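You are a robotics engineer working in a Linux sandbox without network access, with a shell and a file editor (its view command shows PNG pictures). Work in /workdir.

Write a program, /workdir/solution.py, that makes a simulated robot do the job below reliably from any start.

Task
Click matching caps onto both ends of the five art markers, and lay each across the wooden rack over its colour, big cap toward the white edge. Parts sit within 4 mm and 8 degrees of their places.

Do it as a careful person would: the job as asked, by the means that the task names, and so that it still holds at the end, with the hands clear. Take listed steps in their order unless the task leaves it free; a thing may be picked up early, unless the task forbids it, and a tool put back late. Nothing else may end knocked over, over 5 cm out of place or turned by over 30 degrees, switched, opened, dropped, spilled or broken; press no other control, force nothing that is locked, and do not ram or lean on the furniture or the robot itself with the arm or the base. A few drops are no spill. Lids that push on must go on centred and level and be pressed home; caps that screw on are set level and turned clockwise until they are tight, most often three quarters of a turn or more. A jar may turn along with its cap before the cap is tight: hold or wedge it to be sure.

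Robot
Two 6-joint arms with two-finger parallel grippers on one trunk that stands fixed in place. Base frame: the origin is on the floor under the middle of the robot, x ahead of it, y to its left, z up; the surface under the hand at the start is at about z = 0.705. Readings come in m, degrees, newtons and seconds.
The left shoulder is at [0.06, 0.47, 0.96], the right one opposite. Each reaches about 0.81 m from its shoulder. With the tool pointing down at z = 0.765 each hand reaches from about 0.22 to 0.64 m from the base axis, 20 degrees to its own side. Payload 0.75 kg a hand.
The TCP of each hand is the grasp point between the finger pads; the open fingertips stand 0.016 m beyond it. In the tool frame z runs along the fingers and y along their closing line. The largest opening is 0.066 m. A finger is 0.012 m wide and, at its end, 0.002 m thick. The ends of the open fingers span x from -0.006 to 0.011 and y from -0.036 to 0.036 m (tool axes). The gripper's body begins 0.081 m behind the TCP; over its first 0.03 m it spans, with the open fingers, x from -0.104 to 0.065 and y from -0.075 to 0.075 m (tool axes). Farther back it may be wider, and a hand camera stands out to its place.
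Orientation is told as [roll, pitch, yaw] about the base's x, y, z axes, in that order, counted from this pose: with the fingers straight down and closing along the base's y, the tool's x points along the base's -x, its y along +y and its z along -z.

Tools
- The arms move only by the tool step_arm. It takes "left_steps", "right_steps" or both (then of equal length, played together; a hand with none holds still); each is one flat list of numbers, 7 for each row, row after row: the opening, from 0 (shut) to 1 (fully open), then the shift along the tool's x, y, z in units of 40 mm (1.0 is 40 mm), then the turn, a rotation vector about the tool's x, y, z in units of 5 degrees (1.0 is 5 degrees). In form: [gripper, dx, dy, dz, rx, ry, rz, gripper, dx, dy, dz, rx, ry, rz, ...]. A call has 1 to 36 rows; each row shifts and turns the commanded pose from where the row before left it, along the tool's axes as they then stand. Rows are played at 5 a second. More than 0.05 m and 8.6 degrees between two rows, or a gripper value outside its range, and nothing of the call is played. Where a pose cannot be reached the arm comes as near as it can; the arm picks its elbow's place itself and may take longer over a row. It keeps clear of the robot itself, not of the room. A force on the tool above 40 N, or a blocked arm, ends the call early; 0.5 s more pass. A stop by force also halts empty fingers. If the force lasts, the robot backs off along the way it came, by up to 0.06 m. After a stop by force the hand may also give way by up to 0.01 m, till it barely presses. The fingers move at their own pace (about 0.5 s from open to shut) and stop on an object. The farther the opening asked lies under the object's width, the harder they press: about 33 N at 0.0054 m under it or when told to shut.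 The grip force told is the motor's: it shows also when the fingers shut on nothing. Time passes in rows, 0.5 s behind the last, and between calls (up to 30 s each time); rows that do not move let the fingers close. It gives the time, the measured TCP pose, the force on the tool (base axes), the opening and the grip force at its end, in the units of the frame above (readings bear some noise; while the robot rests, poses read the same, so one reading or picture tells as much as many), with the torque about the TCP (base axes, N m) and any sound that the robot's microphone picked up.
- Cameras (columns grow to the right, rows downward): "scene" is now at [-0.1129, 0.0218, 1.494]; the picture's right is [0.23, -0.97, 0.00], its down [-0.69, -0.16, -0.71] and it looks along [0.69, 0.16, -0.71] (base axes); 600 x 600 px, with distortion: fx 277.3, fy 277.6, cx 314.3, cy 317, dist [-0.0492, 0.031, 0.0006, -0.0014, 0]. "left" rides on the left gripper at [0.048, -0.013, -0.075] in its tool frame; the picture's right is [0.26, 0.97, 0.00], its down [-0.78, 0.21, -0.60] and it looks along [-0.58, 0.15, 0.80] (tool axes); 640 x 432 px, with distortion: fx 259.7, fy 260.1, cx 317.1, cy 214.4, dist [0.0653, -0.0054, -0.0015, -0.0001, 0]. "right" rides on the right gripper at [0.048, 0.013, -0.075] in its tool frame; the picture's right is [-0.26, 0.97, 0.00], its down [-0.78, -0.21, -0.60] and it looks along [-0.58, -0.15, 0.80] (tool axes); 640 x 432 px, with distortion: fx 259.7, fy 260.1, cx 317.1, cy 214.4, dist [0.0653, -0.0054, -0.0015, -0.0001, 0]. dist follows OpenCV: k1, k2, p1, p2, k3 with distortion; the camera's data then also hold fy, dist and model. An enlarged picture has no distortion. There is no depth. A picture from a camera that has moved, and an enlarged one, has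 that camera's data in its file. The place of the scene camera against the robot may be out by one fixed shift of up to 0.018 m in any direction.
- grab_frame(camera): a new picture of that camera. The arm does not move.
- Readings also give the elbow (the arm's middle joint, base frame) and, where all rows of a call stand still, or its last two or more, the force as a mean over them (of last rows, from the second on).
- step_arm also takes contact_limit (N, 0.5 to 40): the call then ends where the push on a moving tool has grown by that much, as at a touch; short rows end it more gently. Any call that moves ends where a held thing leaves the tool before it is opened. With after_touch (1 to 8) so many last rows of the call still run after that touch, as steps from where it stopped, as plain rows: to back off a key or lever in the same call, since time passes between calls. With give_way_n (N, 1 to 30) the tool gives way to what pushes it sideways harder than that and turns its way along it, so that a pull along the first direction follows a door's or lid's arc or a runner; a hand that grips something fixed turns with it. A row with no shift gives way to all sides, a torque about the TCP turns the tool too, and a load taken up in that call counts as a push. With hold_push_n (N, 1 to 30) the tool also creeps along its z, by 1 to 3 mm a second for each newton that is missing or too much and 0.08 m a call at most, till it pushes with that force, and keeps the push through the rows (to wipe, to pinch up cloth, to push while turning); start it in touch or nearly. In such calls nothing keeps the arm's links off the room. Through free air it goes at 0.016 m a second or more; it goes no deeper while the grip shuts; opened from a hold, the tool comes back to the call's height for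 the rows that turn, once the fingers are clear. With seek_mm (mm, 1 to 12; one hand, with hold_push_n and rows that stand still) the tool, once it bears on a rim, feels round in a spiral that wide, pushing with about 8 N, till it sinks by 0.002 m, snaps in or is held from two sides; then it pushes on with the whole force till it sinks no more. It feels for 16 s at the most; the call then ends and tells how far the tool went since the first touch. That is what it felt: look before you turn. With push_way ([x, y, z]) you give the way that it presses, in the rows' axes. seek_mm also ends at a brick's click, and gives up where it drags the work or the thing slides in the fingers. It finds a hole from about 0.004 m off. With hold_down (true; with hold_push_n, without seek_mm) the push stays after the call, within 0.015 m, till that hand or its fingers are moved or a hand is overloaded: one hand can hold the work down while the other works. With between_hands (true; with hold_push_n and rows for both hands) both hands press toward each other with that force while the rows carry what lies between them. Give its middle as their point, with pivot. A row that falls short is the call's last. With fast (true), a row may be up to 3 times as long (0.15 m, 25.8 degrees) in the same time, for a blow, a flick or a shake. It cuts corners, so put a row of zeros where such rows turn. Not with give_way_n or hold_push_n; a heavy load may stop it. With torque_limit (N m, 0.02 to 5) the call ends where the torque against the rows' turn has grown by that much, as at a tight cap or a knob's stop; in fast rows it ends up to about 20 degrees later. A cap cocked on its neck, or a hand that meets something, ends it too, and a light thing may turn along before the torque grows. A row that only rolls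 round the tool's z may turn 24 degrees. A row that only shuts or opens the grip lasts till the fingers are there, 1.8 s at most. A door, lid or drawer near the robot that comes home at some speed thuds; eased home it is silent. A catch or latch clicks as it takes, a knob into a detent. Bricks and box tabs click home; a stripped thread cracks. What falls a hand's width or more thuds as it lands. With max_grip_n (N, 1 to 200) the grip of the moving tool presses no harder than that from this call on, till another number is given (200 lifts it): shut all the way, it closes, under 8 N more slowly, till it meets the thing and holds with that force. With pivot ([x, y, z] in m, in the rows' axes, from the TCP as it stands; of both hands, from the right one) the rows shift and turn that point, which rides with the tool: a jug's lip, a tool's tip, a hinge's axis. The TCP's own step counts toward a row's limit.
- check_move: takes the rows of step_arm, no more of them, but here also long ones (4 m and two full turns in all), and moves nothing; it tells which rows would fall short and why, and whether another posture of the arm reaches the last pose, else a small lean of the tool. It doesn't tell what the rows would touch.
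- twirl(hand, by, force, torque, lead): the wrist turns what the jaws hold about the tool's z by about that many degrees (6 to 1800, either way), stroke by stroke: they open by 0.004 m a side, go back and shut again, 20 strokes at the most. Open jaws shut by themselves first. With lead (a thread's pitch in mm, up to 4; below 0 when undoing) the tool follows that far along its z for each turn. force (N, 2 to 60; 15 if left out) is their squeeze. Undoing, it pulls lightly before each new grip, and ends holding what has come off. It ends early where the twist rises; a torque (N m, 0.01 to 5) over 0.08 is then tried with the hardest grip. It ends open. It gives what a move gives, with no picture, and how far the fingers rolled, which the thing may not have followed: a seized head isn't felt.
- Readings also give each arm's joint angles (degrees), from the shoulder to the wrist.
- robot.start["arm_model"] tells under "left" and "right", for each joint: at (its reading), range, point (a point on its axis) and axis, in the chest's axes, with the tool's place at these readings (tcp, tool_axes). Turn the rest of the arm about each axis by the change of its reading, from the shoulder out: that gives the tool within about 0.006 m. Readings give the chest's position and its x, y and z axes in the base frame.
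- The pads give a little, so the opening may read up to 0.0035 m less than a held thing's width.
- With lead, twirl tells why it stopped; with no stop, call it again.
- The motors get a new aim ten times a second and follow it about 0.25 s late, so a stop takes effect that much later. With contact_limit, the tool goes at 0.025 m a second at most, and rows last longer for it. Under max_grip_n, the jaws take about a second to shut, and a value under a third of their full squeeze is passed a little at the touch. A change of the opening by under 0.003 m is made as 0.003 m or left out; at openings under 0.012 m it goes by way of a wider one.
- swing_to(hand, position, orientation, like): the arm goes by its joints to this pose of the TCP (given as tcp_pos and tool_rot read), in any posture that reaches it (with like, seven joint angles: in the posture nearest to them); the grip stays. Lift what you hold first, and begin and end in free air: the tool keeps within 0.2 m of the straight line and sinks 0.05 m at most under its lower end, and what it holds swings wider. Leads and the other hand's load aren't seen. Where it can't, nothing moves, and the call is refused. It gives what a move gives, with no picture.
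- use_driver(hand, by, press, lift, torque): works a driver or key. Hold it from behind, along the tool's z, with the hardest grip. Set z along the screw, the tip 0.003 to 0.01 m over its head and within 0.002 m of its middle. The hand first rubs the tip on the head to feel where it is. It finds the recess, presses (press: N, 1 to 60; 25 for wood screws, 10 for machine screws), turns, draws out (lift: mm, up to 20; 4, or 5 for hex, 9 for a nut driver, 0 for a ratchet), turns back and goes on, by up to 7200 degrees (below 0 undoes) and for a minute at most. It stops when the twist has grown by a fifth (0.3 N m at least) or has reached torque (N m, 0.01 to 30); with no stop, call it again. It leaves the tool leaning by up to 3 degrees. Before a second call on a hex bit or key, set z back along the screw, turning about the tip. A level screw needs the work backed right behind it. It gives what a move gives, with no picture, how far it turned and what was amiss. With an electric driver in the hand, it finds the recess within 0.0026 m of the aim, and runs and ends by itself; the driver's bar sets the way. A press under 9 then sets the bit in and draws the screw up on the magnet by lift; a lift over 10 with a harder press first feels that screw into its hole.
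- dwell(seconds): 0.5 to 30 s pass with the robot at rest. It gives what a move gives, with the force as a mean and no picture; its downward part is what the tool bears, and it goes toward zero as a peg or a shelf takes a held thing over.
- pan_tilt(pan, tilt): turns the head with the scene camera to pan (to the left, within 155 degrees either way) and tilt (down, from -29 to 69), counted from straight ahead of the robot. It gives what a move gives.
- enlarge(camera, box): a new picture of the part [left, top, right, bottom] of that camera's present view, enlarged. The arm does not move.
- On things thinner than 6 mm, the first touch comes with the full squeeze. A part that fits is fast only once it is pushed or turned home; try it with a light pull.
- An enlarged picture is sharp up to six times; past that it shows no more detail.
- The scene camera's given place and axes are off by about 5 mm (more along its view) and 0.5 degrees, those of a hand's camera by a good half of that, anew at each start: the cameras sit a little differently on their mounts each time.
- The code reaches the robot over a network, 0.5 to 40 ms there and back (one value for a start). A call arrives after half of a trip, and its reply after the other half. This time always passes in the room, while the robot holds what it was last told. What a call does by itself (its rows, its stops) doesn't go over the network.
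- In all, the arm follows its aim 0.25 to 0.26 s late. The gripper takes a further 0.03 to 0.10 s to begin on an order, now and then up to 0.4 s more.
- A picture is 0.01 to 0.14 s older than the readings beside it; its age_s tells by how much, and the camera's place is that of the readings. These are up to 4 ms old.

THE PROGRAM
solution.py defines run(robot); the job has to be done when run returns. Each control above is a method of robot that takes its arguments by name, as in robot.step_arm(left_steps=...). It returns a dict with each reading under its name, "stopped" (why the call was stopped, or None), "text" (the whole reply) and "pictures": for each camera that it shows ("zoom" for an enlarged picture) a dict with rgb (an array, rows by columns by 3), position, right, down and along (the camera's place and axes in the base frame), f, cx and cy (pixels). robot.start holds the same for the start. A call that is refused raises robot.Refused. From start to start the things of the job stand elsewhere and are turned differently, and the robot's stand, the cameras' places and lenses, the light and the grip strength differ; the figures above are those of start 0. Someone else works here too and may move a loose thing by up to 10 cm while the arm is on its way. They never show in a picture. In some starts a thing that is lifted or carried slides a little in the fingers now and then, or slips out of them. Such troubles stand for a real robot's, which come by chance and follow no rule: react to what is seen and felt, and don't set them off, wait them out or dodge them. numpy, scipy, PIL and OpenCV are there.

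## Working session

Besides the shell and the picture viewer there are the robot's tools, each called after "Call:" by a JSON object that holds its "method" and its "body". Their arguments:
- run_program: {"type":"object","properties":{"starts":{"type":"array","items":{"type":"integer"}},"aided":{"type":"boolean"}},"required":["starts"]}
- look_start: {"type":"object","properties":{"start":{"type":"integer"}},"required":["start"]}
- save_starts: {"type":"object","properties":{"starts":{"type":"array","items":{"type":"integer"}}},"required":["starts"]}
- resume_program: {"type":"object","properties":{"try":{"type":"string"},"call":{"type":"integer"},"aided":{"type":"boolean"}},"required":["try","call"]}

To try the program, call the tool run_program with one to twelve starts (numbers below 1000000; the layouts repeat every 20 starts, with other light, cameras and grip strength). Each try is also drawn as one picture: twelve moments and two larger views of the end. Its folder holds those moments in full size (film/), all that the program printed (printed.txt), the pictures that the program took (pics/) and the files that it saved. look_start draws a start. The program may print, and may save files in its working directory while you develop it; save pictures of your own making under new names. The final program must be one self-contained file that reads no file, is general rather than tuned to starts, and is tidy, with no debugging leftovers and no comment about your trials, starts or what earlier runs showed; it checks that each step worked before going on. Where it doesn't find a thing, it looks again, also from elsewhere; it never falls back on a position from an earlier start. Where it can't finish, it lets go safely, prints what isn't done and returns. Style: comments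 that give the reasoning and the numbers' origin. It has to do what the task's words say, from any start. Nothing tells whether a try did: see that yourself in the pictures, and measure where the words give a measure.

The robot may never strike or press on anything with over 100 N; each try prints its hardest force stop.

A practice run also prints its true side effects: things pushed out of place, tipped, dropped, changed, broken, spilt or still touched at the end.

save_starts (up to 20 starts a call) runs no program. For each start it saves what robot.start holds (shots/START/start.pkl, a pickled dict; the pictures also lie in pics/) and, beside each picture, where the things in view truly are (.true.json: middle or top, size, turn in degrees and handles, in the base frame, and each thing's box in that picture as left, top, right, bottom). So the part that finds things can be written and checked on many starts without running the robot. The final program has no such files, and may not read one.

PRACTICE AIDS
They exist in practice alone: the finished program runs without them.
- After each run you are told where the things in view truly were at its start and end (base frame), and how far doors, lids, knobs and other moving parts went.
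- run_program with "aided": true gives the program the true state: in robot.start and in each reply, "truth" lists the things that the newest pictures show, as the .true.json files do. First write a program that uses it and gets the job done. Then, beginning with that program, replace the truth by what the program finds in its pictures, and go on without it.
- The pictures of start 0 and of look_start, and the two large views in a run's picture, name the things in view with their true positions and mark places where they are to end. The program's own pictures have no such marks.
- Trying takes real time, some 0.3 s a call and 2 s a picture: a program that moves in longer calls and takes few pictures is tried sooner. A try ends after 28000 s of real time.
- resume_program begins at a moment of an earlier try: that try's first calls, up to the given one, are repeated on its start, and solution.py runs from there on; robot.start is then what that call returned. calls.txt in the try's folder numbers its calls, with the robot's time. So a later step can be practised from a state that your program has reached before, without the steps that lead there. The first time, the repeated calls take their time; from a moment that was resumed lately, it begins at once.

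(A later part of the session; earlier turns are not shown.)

```bash
cd /workdir && sed -n 1,520p sol.py
```

```text
"""Click both caps onto each of five art markers, and lay the markers across the rack over their colours.

The left hand holds a marker by its barrel, the right hand brings its caps, and the two push them home in the air.
A cap that slides in the fingers before it clicks is pressed home with the marker standing upright on the mat.

The hands lie millimetres and degrees from where they are read, while a cap has only a millimetre or so of play on
its nib. So every close step is measured: outlines of the parts are fitted to the edges in pictures, and each fit also
refines a model of the arm's errors. After each marker, and after anything that goes wrong, the table is surveyed
and the work goes on from what is there.

Poses are 4 x 4 matrices in metres, in the base frame as the head camera sees it. Sizes of parts are in millimetres.
A marker's x axis points to its big end, a cap's out of its mouth, and the rack's to its white edge.
"""
from contextlib import suppress
from itertools import product

import cv2
import numpy as np
from scipy.linalg import block_diag
from scipy.ndimage import gaussian_filter1d
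from scipy.spatial.transform import Rotation

MM, DEG = 1e-3, np.pi / 180
UNITS = np.repeat([MM, DEG], 3)
UP = np.array([0.0, 0.0, 1.0])
SIDES = ('left', 'right')

# The markers and caps, as measured in pictures of them. Hues are in degrees, with the picture's greys made neutral.
HUE = {'red': 2, 'yellow': 45, 'green': 138, 'blue': 222, 'purple': 274}
RADIUS = {'marker': 7.5, 'big': 7.93, 'small': 6.7}
HALF = {'marker': 45.5, 'big': 17.7, 'small': 14.5}  # half the length of the barrel and of each cap
END = {'big': 1, 'small': -1}
NIB = {'big': 30, 'small': 25}  # how far each nib stands out of the barrel
GUIDE = {'big': 11, 'small': 8}  # from this gap on, the straight part of the nib's holder guides the cap
# Outlines are pieces (x0, radius at x0, x1, radius at x1, paint). The paints are the part's own colour, white, grey,
# the gripper's black, and the own colour at a cap's open end.
PAINT = {'c': 0, 'w': 1, 'g': 2, 'k': 3, 'e': 4}
BARREL = [(-45.5, 7.5, -43.1, 7.5, 'w'), (-43.1, 7.4, -31.4, 7.4, 'c'), (-31.4, 7.5, 31.4, 7.5, 'w'),
          (31.4, 7.4, 43.1, 7.4, 'c'), (43.1, 7.5, 45.5, 7.5, 'w')]
BARE = {'big': [(45.5, 6, 58.5, 6, 'g'), (58.5, 6, 66.5, 3.9, 'g'), (66.5, 2.8, 71, 2.8, 'c'), (71, 2.8, 75.5, 1.2, 'c')],
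        'small': [(-70.3, 1, -64.5, 1.3, 'c'), (-64.5, 1.9, -55.5, 5, 'g'), (-55.5, 5, -45.5, 5, 'g')]}

# The rack, measured likewise. Its origin is in the middle of its colour patches, and its slots lie along y.
WOOD_HUE = 27
SLOT = {'red': 64, 'yellow': 32, 'green': 0, 'blue': -32, 'purple': -64}
PATCH_X, PATCH_Y, RAIL_X, TOOTH_Z = 22, 12, 24.5, 13  # half a patch; the notched rails' inner faces and their height
STRIP_IN, STRIP_OUT, STRIP_Y = 33.2, 52.8, 82  # the white edge
SEATED = 13.8  # height of a marker's axis in its notches
CENTRED = -1.0  # the big cap is the longer one: this lies between centring the barrel and centring the whole marker
TABLE, MAT = 0.705, 0.714  # heights of the table, as the task gives it, and of the 9 mm mat that the parts lie on
REST = {**RADIUS, 'rack': 10}  # height of each thing's origin over the mat

# The gripper, from the robot's description. BODY outlines its body, its camera and the wrist, in the tool frame.
DOWN = np.diag([-1.0, 1, -1, 1])  # the tool at no roll, pitch or yaw
PAD_X, TIP_Z, FULL_OPEN = 2.5, 16, 66  # the middle of the fingers' ends; their largest opening
TIP = np.array([PAD_X, 0, TIP_Z]) * MM
BODY = MM * np.array([[x, s * y, z] for s in (1, 0.5, 0, -0.5, -1) for x, y, z in (
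    (65, 35, -68), (25, 80, -81), (-25, 80, -81), (-62, 30, -95), (-115, 30, -95), (-115, 30, -120), (53, 37, -170), (-53, 37, -170))])
TRUNK, TRUNK_GAP = np.array([0.15, 0.822]), 42 * MM  # x and z of the trunk's front edge, and how far the robot keeps off it

# How far a fit may take a thing from where it is believed to be: one standard deviation of each shift and turn.
IN_HAND = np.array([3 * MM, 0.4 * MM, 2 * MM, 3 * DEG, 0.7 * DEG])  # it slides and pivots along the pads, but not across them
ON_MAT = np.array([1, 1, 0.1, 0.01, 0.1, 1.5]) * UNITS  # the mat gives height and tilt
RACK_PLAY = np.array([1, 1, 1.5, 2, 1, 1]) * UNITS  # the rack may stand with one edge off the mat
ADRIFT = np.array([4, 4, 6, 0.01, 4, 3]) * UNITS  # what has fallen or been moved may lie on something else
SEARCH = np.array([6, 6, 0, 0, 0, 10]) * UNITS  # a guess from the plan of the table

# Shares of a thing's outline that a fit must find: to end the search at once, to count as seen at all, and in a wrist
# view, where the fingers cover part of it. Shadows and print hide some edges of any thing, and most of the rack's.
GOOD = {'rack': 0.6, 'marker': 0.7, 'big': 0.75, 'small': 0.75}
ENOUGH = {'rack': 0.35, 'marker': 0.5, 'big': 0.55, 'small': 0.55}
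CLOSE = {'rack': 0.25, 'marker': 0.55, 'big': 0.55, 'small': 0.55}

FAST = 25 * MM  # a row of travel: half of what is allowed, as the soft arms trail their aim
CLEAR = 0.772  # travel height of the lowest point of a hand: 25 mm over the markers on the rack
RELEASE = 27  # opening for letting go: it frees a barrel by 6 mm a side and fits between its neighbours on the rack
FORCES = np.r_[3:15:3, 15:32:1.5]  # newtons, step by step: push fits take up to about 25, and at 40 the robot stops
HARD = 25  # strain (see Job.strain) of a pose that isn't worth trying
HANDOVER = 1.2  # strain counted for carrying a marker by a cap, which holds it less well than its barrel does
ROUNDS = 12  # fresh starts that one marker may take, the detours of laying it down and taking it anew included


class Trouble(Exception):
    """A step didn't work out."""


def trace(*a, **k):
    pass


# ---------------------------------------------------------------- geometry

def rot(v):
    return cv2.Rodrigues(np.asarray(v, float))[0]


def rotvec(R):
    return Rotation.from_matrix(R).as_rotvec()


def pose(R=np.eye(3), p=(0, 0, 0)):
    T = np.eye(4)
    T[:3, :3], T[:3, 3] = R, p
    return T


def shift(x=0.0, y=0.0, z=0.0):
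    return pose(p=(x, y, z))


def turn(x=0.0, y=0.0, z=0.0):
    return pose(rot([x, y, z]))


def heading(T):
    """The turn about the vertical that points x where a pose's x points."""
    return turn(z=np.arctan2(T[1, 0], T[0, 0]))


def inv(T):
    return pose(T[:3, :3].T, -T[:3, :3].T @ T[:3, 3])


def twist(x):
    """The pose of a shift and a rotation vector."""
    return pose(rot(x[3:6]), x[:3])


def nudged(grip, d):
    """A grip after the thing has shifted by d[:3] and pivoted by d[3:] about the place where the pads press on it."""
    pads = shift(PAD_X * MM, 0, 10 * MM)
    return pads @ twist([d[0], d[1], d[2], 0, d[3], d[4]]) @ inv(pads) @ grip


def between(A, B):
    """The shift and rotation vector that lead from A to B, in A's axes."""
    D = inv(A) @ B
    return np.r_[D[:3, 3], rotvec(D[:3, :3])]


def apply(T, X):
    return X @ T[:3, :3].T + T[:3, 3]


def norm(v):
    return np.linalg.norm(v, axis=-1)


def unit(v):
    return v / (norm(v)[..., None] + 1e-12)


def square(M):
    """The rotation nearest to a matrix of rounded readings."""
    u, _, vt = np.linalg.svd(M)
    return u @ vt


def first(option):
    return option[0]


def jacobian(f, x):
    y = f(x)
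    return np.array([(f(x + 1e-6 * e) - y) / 1e-6 for e in np.eye(len(x))]).T


# ---------------------------------------------------------------- pictures

class View:
    """A picture without distortion, as maps of brightness, colourfulness and hue."""
    def __init__(self, picture, camera):
        self.camera = camera
        rgb, self.f = picture['rgb'], picture['f']
        self.centre = np.array([picture['cx'], picture['cy']])
        if 'dist' in picture:
            lens = np.array([[self.f, 0, self.centre[0]], [0, picture['fy'], self.centre[1]], [0, 0, 1]])
            ideal = lens.copy()
            ideal[1, 1] = self.f
            maps = cv2.initUndistortRectifyMap(lens, np.array(picture['dist']), None, ideal, rgb.shape[1::-1], cv2.CV_32FC1)
            rgb = cv2.remap(rgb, *maps, cv2.INTER_CUBIC)
        self.raw = rgb  # dev
        self.pose = pose(square(np.c_[picture['right'], picture['down'], picture['along']]), picture['position'])
        self.size = np.array(rgb.shape[1::-1])
        # Light and colour cast differ, so all is measured against the picture's greys: mostly the mat, which becomes 1.
        image = rgb.astype(np.float32)
        top = image.max(2)
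        grey = image[(top > 45) & (top < 240) & (top - image.min(2) < 0.3 * top)]
        image = cv2.GaussianBlur(image / np.median(grey, 0), (0, 0), 0.7)
        self.luma = image.mean(2)
        self.chroma = image.max(2) - image.min(2)
        self.hue = cv2.cvtColor(image, cv2.COLOR_RGB2HSV)[..., 0]
        self.maps = {}

    def colour(self, name):
        """How strongly each pixel shows a colour. Red, wood and yellow lie close together and get narrower bands."""
        if name not in self.maps:
            off = np.abs((self.hue - HUE.get(name, WOOD_HUE) + 180) % 360 - 180)
            limit = 19 if name in ('red', 'yellow', 'wood') else 30
            self.maps[name] = self.chroma * np.clip((limit - off) / 8, 0, 1)
        return self.maps[name]

    def pixel(self, X):
        return X[..., :2] / X[..., 2:] * self.f + self.centre

    def inside(self, uv, margin=3):
        return ((uv > margin) & (uv < self.size - 1 - margin)).all(-1)


def sample(image, uv):
    uv = uv.astype(np.float32)
    return cv2.remap(image, uv[..., 0], uv[..., 1], cv2.INTER_LINEAR, borderMode=cv2.BORDER_REPLICATE)


def edge_rows(points, tangent, inward, paint):
    """Edge points as rows of: place, direction of the edge, direction into the paint, paint."""
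    return np.c_[points * MM, np.broadcast_to(tangent, points.shape), np.broadcast_to(inward, points.shape),
                 np.full(len(points), PAINT[paint])]


def line(a, b, inward, paint, step):
    a, b = np.array(a, float), np.array(b, float)
    at = np.linspace(0, 1, int(norm(b - a) / step) + 2)[1:-1, None]
    return edge_rows(a + (b - a) * at, unit(b - a), inward, paint)


def lathe_edges(profile, eye, step=1.5):
    """The edges that an eye sees of a part turned about x: its two sides, and the rims of its coloured pieces."""
    eye = eye / MM
    facing, rows = np.arctan2(eye[2], eye[1]), [np.zeros((0, 10))]
    for i, (x0, r0, x1, r1, paint) in enumerate(profile):
        slope = (r1 - r0) / (x1 - x0)
        # The sides are where the sight lines graze the piece; seen nearly end on, it has none.
        cos = (r0 + slope * (eye[0] - x0)) / np.hypot(eye[1], eye[2])
        if abs(cos) > 0.95:
            continue
        half = np.arccos(cos)
        for a in (facing + half, facing - half):
            out = np.array([0, np.cos(a), np.sin(a)])
            rows.append(line([x0, 0, 0] + r0 * out, [x1, 0, 0] + r1 * out, -out, paint, step * (2 if paint == 'w' else 1)))
        if paint != 'c' or r0 < 5:
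            continue
        for x, r, inward, last in ((x0, r0, 1, i == 0), (x1, r1, -1, i == len(profile) - 1)):
            # The thin white ring between a band and a cap blurs the rims on both its sides.
            beyond = i - 2 * inward
            if 0 <= beyond < len(profile) and profile[beyond][4] == 'c' and abs(profile[beyond][1 + inward] - x) < 3:
                continue
            # Of an end that faces the eye, the far half of the rim stands out; of any other rim, the near half.
            if last and (eye[0] - x) * inward < 0:
                a = facing + np.arange(half + 0.2, 2 * np.pi - half - 0.19, step / r)
            else:
                a = facing + np.arange(0.25 - half, half - 0.24, step / r)
            rows.append(edge_rows(np.c_[x + 0 * a, r * np.cos(a), r * np.sin(a)], np.c_[0 * a, -np.sin(a), np.cos(a)],
                                  [inward, 0, 0], 'c'))
    return np.vstack(rows)


def patch_edges(colour, eye):
    """The outline of one colour patch, less what the rails hide."""
    eye, y, rows = eye / MM, SLOT[colour], []
    for s in (1, -1):
        rim = np.vstack([line([-PATCH_X, y + s * PATCH_Y, 0], [PATCH_X, y + s * PATCH_Y, 0], [0, -s, 0], 'c', 2),
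                         line([s * PATCH_X, y - PATCH_Y, 0], [s * PATCH_X, y + PATCH_Y, 0], [-s, 0, 0], 'c', 2)])
        x = rim[:, 0] / MM
        rows.append(rim[np.abs(x + (eye[0] - x) * TOOTH_Z / eye[2]) < RAIL_X - 1])
    return np.vstack(rows)


def strip_edges(eye):
    """The outline of the white edge. Its inner side is hidden from behind the rail."""
    rows = [line([STRIP_OUT, -STRIP_Y, 0], [STRIP_OUT, STRIP_Y, 0], [-1, 0, 0], 'w', 1)]
    rows += [line([STRIP_OUT - 10, s * STRIP_Y, 0], [STRIP_OUT, s * STRIP_Y, 0], [0, -s, 0], 'w', 1) for s in (1, -1)]
    if eye[0] > STRIP_IN * MM:
        rows.append(line([STRIP_IN, -STRIP_Y, 0], [STRIP_IN, STRIP_Y, 0], [1, 0, 0], 'w', 1))
    return np.vstack(rows)


def flanks(colour, eye):
    """The long sides of the caps of a marker in its slot, which don't depend on how far along it lies."""
    middle = slot(colour)[:3, 3]
    rows = lathe_edges([(-69, RADIUS['small'], -49, RADIUS['small'], 'c'), (51, RADIUS['big'], 77, RADIUS['big'], 'c')], eye - middle)
    rows[:, :3] += middle
    return rows[rows[:, 3] > 0.9]


def unhidden(rows, eye, filled):
    """Those of the rack's edge points that the markers in these slots don't hide."""
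    for colour in filled:
        P = rows[:, 1:3] / MM
        ray, to_axis = unit(eye[1:] / MM - P), [SLOT[colour], SEATED] - P
        rows = rows[np.abs(ray[:, 0] * to_axis[:, 1] - ray[:, 1] * to_axis[:, 0]) > RADIUS['marker'] + 2]
    return rows


def finger_edges(width):
    """The edges of the two fingertips that the wrist camera sees, in the tool frame, as measured in its pictures."""
    rows = []
    for s in (1, -1):
        def at(x, y, z):
            return [x, s * (width / 2 + y), z]
        rows += [line(at(7.45, 0, 16), at(-2.45, 0, 16), [0, s, 0], 'k', 1.2),
                 line(at(-2.45, 0, 16), at(-9.1, 1.8, -4), [0, s, 0], 'k', 1.5),
                 line(at(7.45, 1.95, 16), at(11.7, 10.4, -4), [-1, -s / 2, 0], 'k', 1.5)]
    return np.vstack(rows)


def find_edges(view, T, rows, colour, reach):
    """Look for each edge point of a thing at T in the camera, across the edge and up to reach pixels away.
    Gives the points found, their pixels, normals and weights, and the number of points that could have been found."""
    X = apply(T, rows[:, :3])
    keep = X[:, 2] > 0.02
    keep[keep] = view.inside(view.pixel(X[keep]))
    rows, X = rows[keep], X[keep]
    p = view.pixel(X)
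    if not len(rows):
        return X, p, p, np.zeros(0), 0
    t, inward = (unit(view.pixel(X + rows[:, i:i + 3] @ T[:3, :3].T * 1e-4) - p) for i in (3, 6))
    n = np.c_[-t[:, 1], t[:, 0]]
    n *= np.sign(np.sum(n * inward, 1))[:, None]
    d = np.arange(-reach - 4, reach + 4.01, 0.5)
    uv = p[:, None] + d[:, None] * n[:, None]
    luma, chroma, tint = (sum(sample(image, uv + k * t[:, None]) for k in (-1, 0, 1)) / 3
                          for image in (view.luma, view.chroma, view.colour(colour) if colour else view.chroma))
    # The edge is the steepest rise into the paint, near ones preferred; a parabola gives the fraction of a pixel.
    paint = rows[:, 9].astype(int)
    level = np.choose(paint[:, None], [tint, luma, -luma, -luma, tint])
    slope = gaussian_filter1d(level, 1.5, axis=1, order=1)
    peak = (slope >= np.roll(slope, 1, 1)) & (slope > np.roll(slope, -1, 1)) & (np.abs(d) <= reach)
    i = np.clip(np.argmax(slope * peak * np.exp(-0.5 * (d / reach) ** 2), 1), 7, len(d) - 8)

    def at(values, k):
        return values[np.arange(len(i)), i + k]
    a, b, c = at(slope, -1), at(slope, 0), at(slope, 1)
    found = p + (d[i] + 0.25 * (a - c) / np.minimum(a - 2 * b + c, -1e-6))[:, None] * n
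    # An edge counts if the right paint lies inside it, and outside it neither that paint nor the black gripper,
    # whose own outline would be taken for the thing's. The gripper is under a third as bright as the mat.
    lit = at(luma, -7) + at(chroma, -7) > 0.33
    plain = lit & (at(luma, 7) > 0.28) & (at(tint, 5) < 0.3)
    keep = at(peak, 0) & (at(level, 5) - at(level, -5) > 0.15) & view.inside(found)
    tinted = at(tint, -6) < 0.5 * at(tint, 6)
    keep &= np.choose(paint, [lit & tinted, plain, plain & (at(tint, -5) < 0.3), at(luma, 5) < 0.35, tinted])
    tried = len(rows) if view.camera == 'scene' else np.sum(keep | lit | (paint == PAINT['k']))
    # White and grey edges shift with shading and shadows, so they weigh less than coloured ones.
    return rows[keep, :3], found[keep], n[keep], np.array([1, 0.6, 0.3, 1, 1])[paint[keep]], tried


class Fit:
    """Fit outlines to pictures, looking for their edges within ever fewer pixels (reaches).
    shapes: (view, edges(eye), colour); place(x): each shape's pose in its camera; prior: deviations or covariance of x.
    Gives x with its covariance, and for each shape how many edge points were tried and how many of them hit."""

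    def __init__(self, shapes, place, prior, reaches, x=None):
        prior = np.asarray(prior, float)
        stiff = np.diag(prior ** -2) if prior.ndim == 1 else np.linalg.inv(prior)
        x = np.zeros(len(prior)) if x is None else np.array(x, float)
        for reach in reaches:
            found = [find_edges(view, T, edges(inv(T)[:3, 3]), colour, reach)
                     for (view, edges, colour), T in zip(shapes, place(x))]

            def misses(x):
                return np.concatenate([np.sum((shape[0].pixel(apply(T, f[0])) - f[1]) * f[2], 1)
                                       for shape, T, f in zip(shapes, place(x), found)])
            trust, miss, J = np.concatenate([f[3] for f in found]), misses(x), jacobian(misses, x)
            step = np.zeros(len(x))
            # Gauss-Newton with Geman-McClure weights, narrowed step by step, so that wrong edges drop out.
            for scale in np.geomspace(max(reach / 2, 1), max(reach / 8, 0.6), 6):
                w = trust / (1 + ((miss + J @ step) / scale) ** 2) ** 2 / (1.2 * scale) ** 2
                H = J.T @ (J * w[:, None]) + stiff
                step = -np.linalg.solve(H, J.T @ (w * miss) + stiff @ x)
            x = x + step
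        close = np.split(np.abs(misses(x)) < max(1.0, reach / 3), np.cumsum([len(f[0]) for f in found])[:-1])
        self.x, self.cov = x, np.linalg.inv(H)
        self.hits, self.tried = np.array([c.sum() for c in close]), np.array([f[4] for f in found])
        trace('fit', shapes, place(x), found, self)


class Thing:
    """The rack, a marker or a cap, with what is known of it."""
    def __init__(self, kind, colour, at=None):
        self.kind, self.colour, self.pose = kind, colour, at
        self.has = set()  # the caps on a marker, or the colours on the rack
        self.slack = set()  # those of the caps that are on but haven't clicked
        self.seen, self.mouth_seen = False, False
        self.missed = None  # where a wrist camera last looked for it in vain
        self.rounds = self.shelved = self.squeezed = 0  # tries so far
        self.play = RACK_PLAY if kind == 'rack' else ON_MAT

    def __str__(self):
        return {'rack': 'rack', 'marker': f'{self.colour} marker'}.get(self.kind, f'{self.kind} {self.colour} cap')

    def profile(self):
        if self.kind != 'marker':
            return [(-HALF[self.kind], RADIUS[self.kind], HALF[self.kind], RADIUS[self.kind], 'c')]
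        ends = dict(BARE)
        for kind in self.has:
            x = END[kind] * (HALF['marker'] + HALF[kind])
            ends[kind] = [(x - HALF[kind], RADIUS[kind], x + HALF[kind], RADIUS[kind], 'c')]
        return ends['small'] + BARREL + ends['big']

    def axis(self, count=5):
        """Points along the thing's length, in its own frame."""
        if self.kind == 'rack':
            return np.linspace([0, -76 * MM, 0], [0, 76 * MM, 0], count)
        return np.linspace([self.profile()[0][0] * MM, 0, 0], [self.profile()[-1][2] * MM, 0, 0], count)

    def spots(self):
        """Places (mm) seen from above, each with a paint that it shows (+1) or doesn't (-1)."""
        if self.kind == 'rack':
            return ([(x, y, c, 1) for c, y in SLOT.items() if c not in self.has for x in (-10, 0, 10)]
                    + [(47, y, 'white', 1) for y in (-48, -16, 16, 48)]
                    + [(x, y, 'wood', 1) for x in (-33, 33) for y in (-48, -16, 16, 48)])
        c, half, r = self.colour, HALF[self.kind], RADIUS[self.kind]
        if self.kind == 'marker':
            bands = [-37, 37] + [60 * END[kind] for kind in self.has]
            return ([(x, y, c, sign) for x in bands for y, sign in ((-13, -1), (-4, 1), (0, 1), (4, 1), (13, -1))]
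                    + [(x, 0, 'white', 1) for x in (-26, -13, 0, 13, 26)]
                    + [(x, y, 'white', -1) for x in (-13, 13) for y in (-14, 14)])
        return ([(x, y, c, sign) for x in (4 - half, 0, half - 4) for y, sign in ((-2 * r, -1), (-3, 1), (3, 1), (2 * r, -1))]
                + [(x * (half + r + 2), 0, c, -1) for x in (-1, 1)])

    def distance(self, points):
        """How far the nearest of some points is from the thing. The rack is taken as a board and two rails."""
        X = apply(inv(self.pose), points) / MM
        if self.kind == 'rack':
            boxes = [([-40, -84, -10], [54, 84, 0])] + [([x - 4, -80, 0], [x + 4, 80, TOOTH_Z]) for x in (-28.5, 28.5)]
        else:
            boxes = [self.axis(2) / MM]
        return min(norm(X - np.clip(X, *box)).min() for box in boxes) * MM - RADIUS.get(self.kind, 0) * MM

    def edges(self, eye):
        rows = lathe_edges(self.profile(), eye)
        if self.kind in END:
            # The fingers leave the last 7 mm free, so there an edge counts against a dark background too.
            rows[rows[:, 0] > (HALF[self.kind] - 7) * MM, 9] = PAINT['e']
        return rows

    def shapes(self, view):
        """The thing's outlines for a Fit."""
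        if self.kind == 'rack':
            wood = [(view, lambda eye, c=c: unhidden(patch_edges(c, eye) if c else strip_edges(eye), eye, self.has), c)
                    for c in [*SLOT, None]]
            return wood + [(view, lambda eye, c=c: flanks(c, eye), c) for c in self.has]
        return [(view, self.edges, self.colour)]

    def match(self, view, eye, at, reaches, play):
        """Fit the thing to one picture from a guess: the share of its edges found, and its pose."""
        shapes = self.shapes(view)
        fit = Fit(shapes, lambda x: [inv(eye) @ at @ twist(x)] * len(shapes), np.maximum(SEARCH, play), reaches)
        return fit.hits.sum() / max(fit.tried.sum(), 30), at @ twist(fit.x)

    def wears(self, kind, view, eye):
        """Whether a marker shows this cap's colour where the bare nib's holder would be grey."""
        spots = apply(inv(eye) @ self.pose @ seat(kind), np.array([[x, 0, 0] for x in (9, 12, 15)]) * MM)
        return sample(view.colour(self.colour), view.pixel(spots)[None]).max() > 0.15

    def find_mouth(self, view, at):
        """Tell by the end that faces the camera which way round a cap lies. at: the cap's pose in the camera.
        An open end is darker in its upper half, where the eye looks deep into the cap, than lower down and at its rim."""
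        eye, half, r = inv(at)[:3, 3], HALF[self.kind] * MM, RADIUS[self.kind] * MM
        end, up = np.array([np.sign(eye[0]) * half, 0, 0]), unit(eye * [0, 1, 1])
        # From too far or too much from the side, the end's face is only a few pixels high.
        if abs(eye[0]) - half < np.sin(22 * DEG) * norm(eye - end) or norm(eye) > 0.25:
            return

        def face(across, heights):
            points = [end + r * (a * np.cross([1, 0, 0], up) + h * up) for a in across for h in heights]
            return view.pixel(apply(at, np.array(points)))[None]
        row = np.linspace(-0.45, 0.45, 5)
        parts = face(row, (0.05, 0.2, 0.35)), face(row, (-0.4, -0.55, -0.7)), face((-0.85, 0.85), np.linspace(-0.3, 0.3, 5))
        if min(sample(view.colour(self.colour), uv).min() for uv in parts) < 0.06:
            return
        upper, lower, rim = (np.median(sample(view.luma, uv)) for uv in parts)
        depth = upper ** 2 / (lower * rim)
        trace('mouth', str(self), eye[0] > 0, round(depth, 2))
        # A closed end is evenly lit and gives about 1, an open one a half or less; in between, look again.
        self.mouth_seen = not 0.65 < depth < 0.85
        if self.mouth_seen and (depth < 0.75) != (eye[0] > 0):
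            self.pose = self.pose @ turn(z=np.pi)


class Plan:
    """The table from above, as far as the arms reach, as maps from 0 to 1 of each paint."""
    CELL = 2 * MM

    def __init__(self, view, eye):
        x, y = np.meshgrid(np.arange(0.16, 0.75, self.CELL), np.arange(-0.5, 0.5, self.CELL), indexing='ij')
        self.points = np.dstack([x, y, np.full(x.shape, MAT + RADIUS['marker'] * MM)])
        X = apply(inv(eye), self.points)
        uv = view.pixel(X)
        shown = view.inside(uv) & (X[..., 2] > 0)
        paints = {name: (view.colour(name) - 0.15) / 0.3 for name in HUE}
        paints['white'] = (view.luma - 1.1 - view.chroma / 2) / 0.2
        paints['wood'] = np.minimum(view.colour('wood') / 0.15, (0.9 - view.luma) / 0.2)
        self.maps = {name: cv2.GaussianBlur(sample(np.clip(m, 0, 1), uv) * shown, (0, 0), 1) for name, m in paints.items()}

    def guesses(self, thing, count=4):
        """The likeliest poses of a thing, by laying its spots over the maps at every place and turn."""
        best, turns = np.full(self.points.shape[:2], -np.inf), np.zeros(self.points.shape[:2])
        for yaw in np.arange(0, 360 if thing.kind == 'rack' else 180, 6) * DEG:
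            R = rot(UP * yaw)[:2, :2] * MM / self.CELL
            score = sum(sign * np.roll(self.maps[paint], -np.round(R @ (x, y)).astype(int), (0, 1))
                        for x, y, paint, sign in thing.spots())
            turns[score > best] = yaw
            best = np.maximum(best, score)
        # Guesses must come near the best one and show a third of their spots; the edge fit then judges them.
        enough = max(0.75 * best.max(), 0.35 * sum(spot[3] > 0 for spot in thing.spots()))
        for _ in range(count):
            cell = np.unravel_index(best.argmax(), best.shape)
            if best[cell] < enough:
                return
            yield shift(*self.points[cell][:2], MAT + REST[thing.kind] * MM) @ turn(z=turns[cell])
            best[norm(self.points - self.points[cell]) < 15 * MM] = -np.inf


# ---------------------------------------------------------------- arms

def hand_points(opening):
    """Points on the gripper, in the tool frame. The fingers widen and thicken with the height over their tips."""
    fingers = [[x, s * (opening / 2 + 2 + 0.37 * up), TIP_Z - up]
               for up in (0, 4, 8, 12, 16, 22, 30, 45) for x in (-2.5 - 0.33 * up, PAD_X, 7.5 + 0.21 * up) for s in (1, -1)]
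```

```bash
cd /workdir && sed -n 520,860p sol.py
```

```text
               for up in (0, 4, 8, 12, 16, 22, 30, 45) for x in (-2.5 - 0.33 * up, PAD_X, 7.5 + 0.21 * up) for s in (1, -1)]
    return np.vstack([np.array(fingers) * MM, BODY])


def trunk_gap(T):
    """How far the gripper's body is from the robot's own trunk when the tool reads as T."""
    return norm(np.maximum(apply(T, BODY)[:, [0, 2]] - TRUNK, 0)).min()


def grip_for(kind, way, tilt, roll=0.0):
    """Pose in the hand of a thing taken off the mat, with the camera toward its x axis or away from it (way).
    The hand tilts along the thing and rolls about it, and its lowest fingertip corner stays 0.8 mm over the mat."""
    r = RADIUS[kind]
    depth = ((r - 0.8 - (r + 2) * abs(np.sin(roll))) / np.cos(roll) - 5 * abs(np.sin(tilt))) / np.cos(tilt)
    return inv(turn(z=(way > 0) * np.pi) @ turn(y=np.pi) @ turn(y=tilt) @ shift(-PAD_X * MM, 0, (depth - TIP_Z) * MM))


def hand_at(place, grip, roll):
    """The hand's pose when what it holds lies at a place. A round thing leaves the roll about its axis free."""
    return place @ turn(x=roll) @ inv(grip)


def seat(kind):
    """The end of the barrel that takes this cap, in the marker's frame, with x pointing outward."""
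    return turn(z=(kind == 'small') * np.pi) @ shift(HALF['marker'] * MM)


def marker_in(kind, grip):
    """The marker's pose in a hand that holds it by this cap."""
    return grip @ shift(HALF[kind] * MM) @ turn(z=np.pi) @ inv(seat(kind))


def slot(colour):
    """A marker's place, in the rack's frame."""
    return shift(CENTRED * MM, SLOT[colour] * MM, SEATED * MM)


def stances(at):
    """The two ways in which the rack can stand about a pose: level, or tipped from the mat's far edge onto the table."""
    middle, yaw = shift(*at[:2, 3], MAT + REST['rack'] * MM), heading(at)
    # Tipped, it slopes by the mat's thickness over about half its extent along the base's x.
    overhang = np.abs(yaw[0, :2]) @ [47, 84] + 15
    return middle @ yaw, middle @ turn(y=(MAT - TABLE) / MM / overhang) @ yaw


def face(kind):
    """The closed end of this cap on a marker, in the marker's frame, with x pointing inward."""
    return seat(kind) @ shift(2 * HALF[kind] * MM) @ turn(z=np.pi)


def footing(marker):
    """The cap to stand a marker on, a clicked one if it has one, and the grip for that.
    With the camera toward this cap and 25 degrees of tilt, the gripper clears both the rack and the other hand."""
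    low = min(END, key=lambda kind: kind in marker.slack)
    return low, grip_for('marker', END[low], 25 * DEG)


def standing(place, low, rise):
    """Pose of a marker that rises from the rim of this cap along the x axis of a place on the mat."""
    return place @ shift(z=RADIUS[low] * np.cos(rise) * MM) @ turn(y=-rise) @ inv(face(low))


def poke(top, holder, lean, spin):
    """Pose of a shut hand whose fingertips press down on a point, leaning away from the hand that holds the marker."""
    away = np.arctan2(holder[1, 2], holder[0, 2])
    return shift(*top) @ turn(z=away) @ turn(y=lean) @ turn(z=spin) @ DOWN @ shift(*-TIP)


class Arm:
    """One arm. q: its joints as read; aim: as commanded; hand(): where the tool truly is, by the errors learnt so far."""
    JOINTS = [0, 1, 3, 4, 5, 6]  # the third of the seven readings never moves
    SLACK = np.array([0.1, 0, 0.3, 0.05, 0.15, 0.05]) * DEG  # how far friction holds each joint behind its aim, as measured
    LEARN = np.array([0.25, 0.6, 0.35, 0.3, 0.3, 0.3])  # the share of a shortfall that goes into the next command
    EASE = np.array([3, 0.001, 0.7, 1.5, 1.5, 1.5]) * DEG  # each joint's part in fine moves: none for the sticky shoulder
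    STIFFNESS = np.array([155, 265, 227, 80, 200, 60])  # N m a radian, from the joints' lag against the force readings
    LOCAL = np.r_[[1.5 * MM] * 3, [0.4 * DEG] * 3]  # the part of the hand's error that holds only near one posture

    def __init__(self, side, start):
        model, chest = start['arm_model'][side], np.array(start['chest position'])
        self.side = side
        self.zero = np.array(model['at'])[self.JOINTS] * DEG
        self.range = np.array(model['range'])[self.JOINTS] * DEG
        self.points = np.array(model['point'])[self.JOINTS] + chest
        self.axes = unit(np.array(model['axis'])[self.JOINTS])
        self.tool = pose(square(np.array(model['tool_axes']).T), np.array(model['tcp']) + chest)
        self.wrist = apply(inv(self.tool), self.points[4])
        self.upper, self.fore = norm(self.points[2] - self.points[1]), norm(self.points[4] - self.points[2])
        self.read(start)
        self.aim, self.opening = self.q.copy(), FULL_OPEN
        # sag: each joint's standing lead; heft: the shoulder's lead for lifting. adapt() refines all three.
        self.sag, self.slack, self.heft = np.array([0, -0.1, -0.3, 0, 0, 0]) * DEG, self.SLACK.copy(), 2.7 * DEG
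        self.eye = inv(self.tcp) @ View(start['pictures'][side], side).pose  # the camera in the tool frame
        # Errors of the six joints, of the tool on the wrist, of the arm against the head camera, and the local ones.
        # Their spreads follow the robot's description: some millimetres and degrees, and up to 18 mm for the head.
        self.error = np.zeros(21)
        self.cov = np.diag(np.r_[[2 * DEG] * 6, [3 * MM] * 3, [0.5 * DEG] * 3, [8 * MM] * 3, self.LOCAL] ** 2)
        self.seen_at = self.q.copy()
        self.holds, self.grip, self.knows_fingers = None, None, False
        self.outward = 1 if side == 'left' else -1

    def read(self, reply):
        """Take in a reply. The tool's pose is told more finely than the joint angles, so it refines them."""
        R = Rotation.from_euler('xyz', reply[self.side + '_tool_rot'], degrees=True).as_matrix() @ np.diag([-1, 1, -1])
        self.tcp = pose(R, reply[self.side + '_tcp_pos'])
        self.q = self.polish(self.tcp, np.array(reply[self.side + '_joint angles'])[self.JOINTS] * DEG)
        self.width = reply[self.side + '_gripper_width'] / MM

    def chain(self, q):
        """The tool's pose as the robot would read it at these joint angles, and its Jacobian."""
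        T, axes, points = np.eye(4), [], []
        for axis, point, angle in zip(self.axes, self.points, q - self.zero):
            axes.append(T[:3, :3] @ axis)
            points.append(apply(T, point))
            R = rot(axis * angle)
            T = T @ pose(R, point - R @ point)
        T, axes = T @ self.tool, np.array(axes)
        return T, np.vstack([np.cross(axes, T[:3, 3] - np.array(points)).T, axes.T])

    def polish(self, T, q):
        """Newton steps from nearly right joint angles to those at which the tool reads as T."""
        for _ in range(4):
            now, J = self.chain(q)
            miss = np.r_[T[:3, 3] - now[:3, 3], rotvec(T[:3, :3] @ now[:3, :3].T)]
            q = q + np.linalg.solve(J.T @ J + 1e-6 * np.eye(6), J.T @ miss)
        return q

    def model(self, q, error):
        return shift(*error[12:15]) @ self.chain(q + error[:6])[0] @ twist(error[6:12] + error[15:])

    def nearness(self, q):
        """How much of the local error, seen in one posture, still holds in this one."""
        return np.exp(-np.sum(((q - self.seen_at) / (np.array([20, 20, 20, 60, 60, 90]) * DEG)) ** 2))

    def hand(self, q=None):
        q = self.q if q is None else q
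        return self.model(q, np.r_[self.error[:15], self.error[15:] * self.nearness(q)])

    def solve(self, H, exact=True):
        """Joint angles that put the hand at H, or None: the arm's triangle gives the wrist's place, Euler angles the rest.
        Without exact, it is a few millimetres off, which will do for planning."""
        T = shift(*-self.error[12:15]) @ H @ inv(twist(self.error[6:12]))
        w = apply(T, self.wrist) - self.points[1]
        d, a, b = norm(w), self.upper, self.fore
        if not 0.1 < d < a + b - 2 * MM:
            return None
        slope = np.arctan2(np.hypot(*w[:2]), w[2])
        upper = slope - np.arccos((a * a + d * d - b * b) / (2 * a * d))
        fore = slope + np.arccos((b * b + d * d - a * a) / (2 * b * d))
        shoulder = upper - 11.3 * DEG  # the upper arm is cranked by this angle in the arm's model
        q = np.array([np.arctan2(w[1], w[0]) * np.sign(self.axes[0, 2]), shoulder, fore - shoulder, 0, 0, 0])
        straight, J = self.chain(q)
        roll, pitch, spin = J[3:, 3:].T
        B = np.c_[roll, pitch, np.cross(roll, pitch)]
        q[3:] = Rotation.from_matrix(B.T @ T[:3, :3] @ straight[:3, :3].T @ B).as_euler('XYX') * [1, 1, np.sign(roll @ spin)]
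        if exact:
            q = self.polish(T, q)
            T = T @ inv(twist(self.error[15:] * self.nearness(q - self.error[:6])))
            q = self.polish(T, q)
        q = q - self.error[:6]
        return q if self.room(q) > 0 else None

    def room(self, q):
        """How far the joints are from the nearest end of their ranges."""
        return np.minimum(q - self.range[:, 0], self.range[:, 1] - q).min()

    def reach(self, q):
        """Level distance of the wrist from the shoulder."""
        return norm((apply(self.chain(q)[0], self.wrist) - self.points[1])[:2])

    def lead(self, q, way=np.zeros(6)):
        """How far the command must lie from the joints to move each one this way (-1 or 1; 0 holds it)."""
        lead = self.sag + self.slack * way
        # The shoulder comes down freely, but lifting takes degrees of lead, and more the farther the arm reaches out.
        lead[1] = np.interp(way[1], (-1, 1), (-self.heft * (0.2 + 1.6 * self.reach(q)), self.sag[1]))
        return lead

    def adapt(self, short, way):
        """Learn the friction from how far a move fell short, unless it fell so short that something was in the way."""
        if np.abs(short).max() > 3 * DEG:
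            return
        step = self.LEARN * np.clip(short, -DEG, DEG)
        self.heft = np.clip(self.heft + step[1] * min(way[1], 0), 2 * DEG, 4 * DEG)
        step[1] = np.clip(self.sag[1] + step[1] * max(way[1], 0), -1.5 * DEG, 0.8 * DEG) - self.sag[1]
        self.sag += step
        self.slack = np.clip(self.slack + step * way / 2, self.SLACK / 2, self.SLACK * 1.4)

    def outline(self):
        """Points on the hand and on what it holds, in the tool frame."""
        load = [apply(self.grip, self.holds.axis(2))] if self.holds else []
        return np.vstack([hand_points(self.opening)] + load)

    def lowest(self):
        return apply(self.hand(), self.outline())[:, 2].min()

    def raised(self, height):
        """Joint angles that lift the hand by the shoulder alone, which is always possible."""
        return self.q + np.eye(6)[1] * height / min(self.chain(self.q)[1][2, 1], -0.2)

    def rows(self, aim, speed):
        """How many rows the way to an aim takes. A loose cap is swung at half the pace, lest it fly off."""
        way = norm(self.chain(aim)[0][:3, 3] - self.chain(self.aim)[0][:3, 3])
        swing = np.abs(self.aim - aim).sum() / (4 * DEG if self.holds and self.holds.slack else 8 * DEG)
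        return int(max(way / speed, swing)) + 1

    def path(self, aim, count):
        """Poses to command on the way to an aim: the tool turns as evenly moving joints would turn it, but goes straight.
        On the way, no part of the hand dips, or nears the trunk, more than it does at the ends."""
        share = np.linspace(0, 1, count + 1)
        path = np.array([self.chain(self.aim + (aim - self.aim) * s)[0] for s in share])

        def straight(values):
            return np.linspace(values[0], values[-1], count + 1)
        path[:, :3, 3] = straight(path[:, :3, 3])
        # Nor does a marker with a loose cap tilt more than it does at the ends.
        if self.holds and self.holds.slack:
            axis = path[:, :3, :3] @ self.grip[:3, 0]
            rise = np.arcsin(axis[:, 2])
            level = Rotation.from_rotvec(unit(np.cross(axis, UP)) * (straight(rise) - rise)[:, None])
            path[:, :3, :3] = level.as_matrix() @ path[:, :3, :3]
        lowest = (path[:, 2, :3] @ self.outline().T).min(1)
        path[:, 2, 3] += np.maximum(straight(lowest) - lowest, 0)
        gaps = np.minimum([trunk_gap(T) for T in path], TRUNK_GAP)
        path[:, :3, 3] += np.outer(np.maximum(straight(gaps) - gaps, 0), [1, 0, 1])
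        return list(path[1:])

    def sees(self, H, points):
        """Whether the wrist camera has these points in view, a tenth inside its borders, when the hand is at H."""
        X = apply(inv(H @ self.eye), points)
        return (np.abs(X[:, :2]) < X[:, 2:] * [1.1, 0.72]).all()

    def loosen(self, play):
        """Let the next picture shift the hand by about this much more, whatever earlier ones have told."""
        self.cov[15:18, 15:18] += np.eye(3) * play ** 2

    def doubt(self):
        """The Jacobian of the hand's pose by the errors, and that pose's covariance. Local errors fade as the arm moves."""
        keep = np.r_[np.ones(15), np.full(6, self.nearness(self.q))]
        self.error = self.error * keep
        self.cov = self.cov * np.outer(keep, keep) + np.diag(np.r_[np.zeros(15), (1.05 - keep[15:] ** 2) * self.LOCAL ** 2])
        self.seen_at = self.q.copy()
        H = self.hand()
        J = jacobian(lambda e: between(H, self.model(self.q, e)), self.error)
        return J, J @ self.cov @ J.T

    def learn(self, J, before, offset, after):
        """Kalman update of the errors from a fit that moved the hand by an offset and narrowed its covariance."""
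        seen = self.hand() @ twist(offset)
        gain = self.cov @ J.T @ np.linalg.inv(before)
        self.cov = self.cov - gain @ (before - after) @ gain.T
        for _ in range(3):
            self.error = self.error + gain @ between(self.hand(), seen)


class Job:
    def __init__(self, robot):
        self.robot, self.plain = robot, robot.start['pictures']
        self.left, self.right = self.arms = [Arm(side, robot.start) for side in SIDES]
        self.rack = Thing('rack', None)
        self.markers = [Thing('marker', colour) for colour in HUE]
        self.caps = {(kind, colour): Thing(kind, colour) for kind in END for colour in HUE}
        self.head, self.mat, self.snaps, self.gap = None, None, 0, np.inf

    def loose(self):
        """All that is neither in a hand nor on a marker."""
        caps = [self.caps[kind, marker.colour] for marker in self.markers for kind in END if kind not in marker.has]
        return [thing for thing in [self.rack] + self.markers + caps if all(thing is not arm.holds for arm in self.arms)]

    def lying(self):
        return [thing for thing in self.loose() if thing.seen]

    def to_squeeze(self, marker):
        return len(marker.has) == 2 and marker.slack and marker.squeezed < 2

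    def other(self, arm):
        return self.right if arm is self.left else self.left

    def misfit(self, marker):
        """How far a marker lies from its place on the rack, in parts of what is accepted."""
        if not (self.rack.seen and marker in self.lying() and len(marker.has) == 2):
            return np.inf
        off = between(self.rack.pose @ slot(marker.colour), marker.pose) / UNITS
        return np.abs(off[[0, 1, 5]] / [min(2.2 + 0.2 * marker.shelved, 3), 5, 4]).max()

    # ------------------------------------------------------------ moving

    def ask(self, control, **arguments):
        reply = getattr(self.robot, control)(**arguments)
        self.snaps += str(reply.get('heard')).count('snap')
        return reply

    def call(self, control, **arguments):
        reply = self.ask(control, **arguments)
        for arm in self.arms:
            arm.read(reply)
        self.reply = reply  # dev
        trace('call', self, control)
        return reply

    def drive(self, *legs, speed=FAST, rest=0):
        """Play legs, each {arm: joint angles to command}, the last at this speed (m a row). Then rest some rows."""
        paths = {arm: [arm.chain(arm.aim)[0]] for arm in legs[-1]}
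        for leg in legs:
            count = max(arm.rows(aim, speed if leg is legs[-1] else FAST) for arm, aim in leg.items())
            for arm, aim in leg.items():
                paths[arm] += arm.path(aim, count)
                arm.aim = aim.copy()
        rest += 3 * (count > 8)
        rows = {arm: np.array([np.r_[arm.opening / FULL_OPEN, between(A, B) / np.repeat([40 * MM, 5 * DEG], 3)]
                               for A, B in zip(path + path[-1:] * rest, path[1:] + path[-1:] * rest)]) for arm, path in paths.items()}
        for i in range(0, max(map(len, rows.values())), 36):
            reply = self.call('step_arm', **{arm.side + '_steps': r[i:i + 36].ravel().tolist() for arm, r in rows.items()})
            stop = reply['stopped'] or '; '.join(key for key in reply if 'out of reach' in key)
            if stop:
                for arm in paths:
                    arm.aim = arm.q + arm.lead(arm.q) * (not reply['stopped'])
                break
        for arm in self.arms:
            if arm.holds and arm.width < 8:
                lost, arm.holds = arm.holds, None
                lost.play = ADRIFT
                raise Trouble(f'the {lost} is not in the hand')
        if stop:
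            raise Trouble(stop)

    def swing(self, arm, q):
        """An absolute move, after which the robot's aim is known for certain."""
        T = arm.chain(q)[0]
        angles = Rotation.from_matrix(T[:3, :3] @ DOWN[:3, :3]).as_euler('xyz', degrees=True)
        self.call('swing_to', hand=arm.side, position=T[:3, 3].tolist(), orientation=angles.tolist(),
                  like=np.insert(q / DEG, 2, 0).tolist())
        arm.aim = q

    def anchor(self, arm):
        """Long relative moves let the robot's aim drift from ours: an absolute move makes the two agree again."""
        with suppress(self.robot.Refused):
            self.swing(arm, arm.aim)

    def go(self, goals, **options):
        """goals: {arm: joint angles to arrive at}."""
        if any(q is None for q in goals.values()):
            raise Trouble('out of reach')
```

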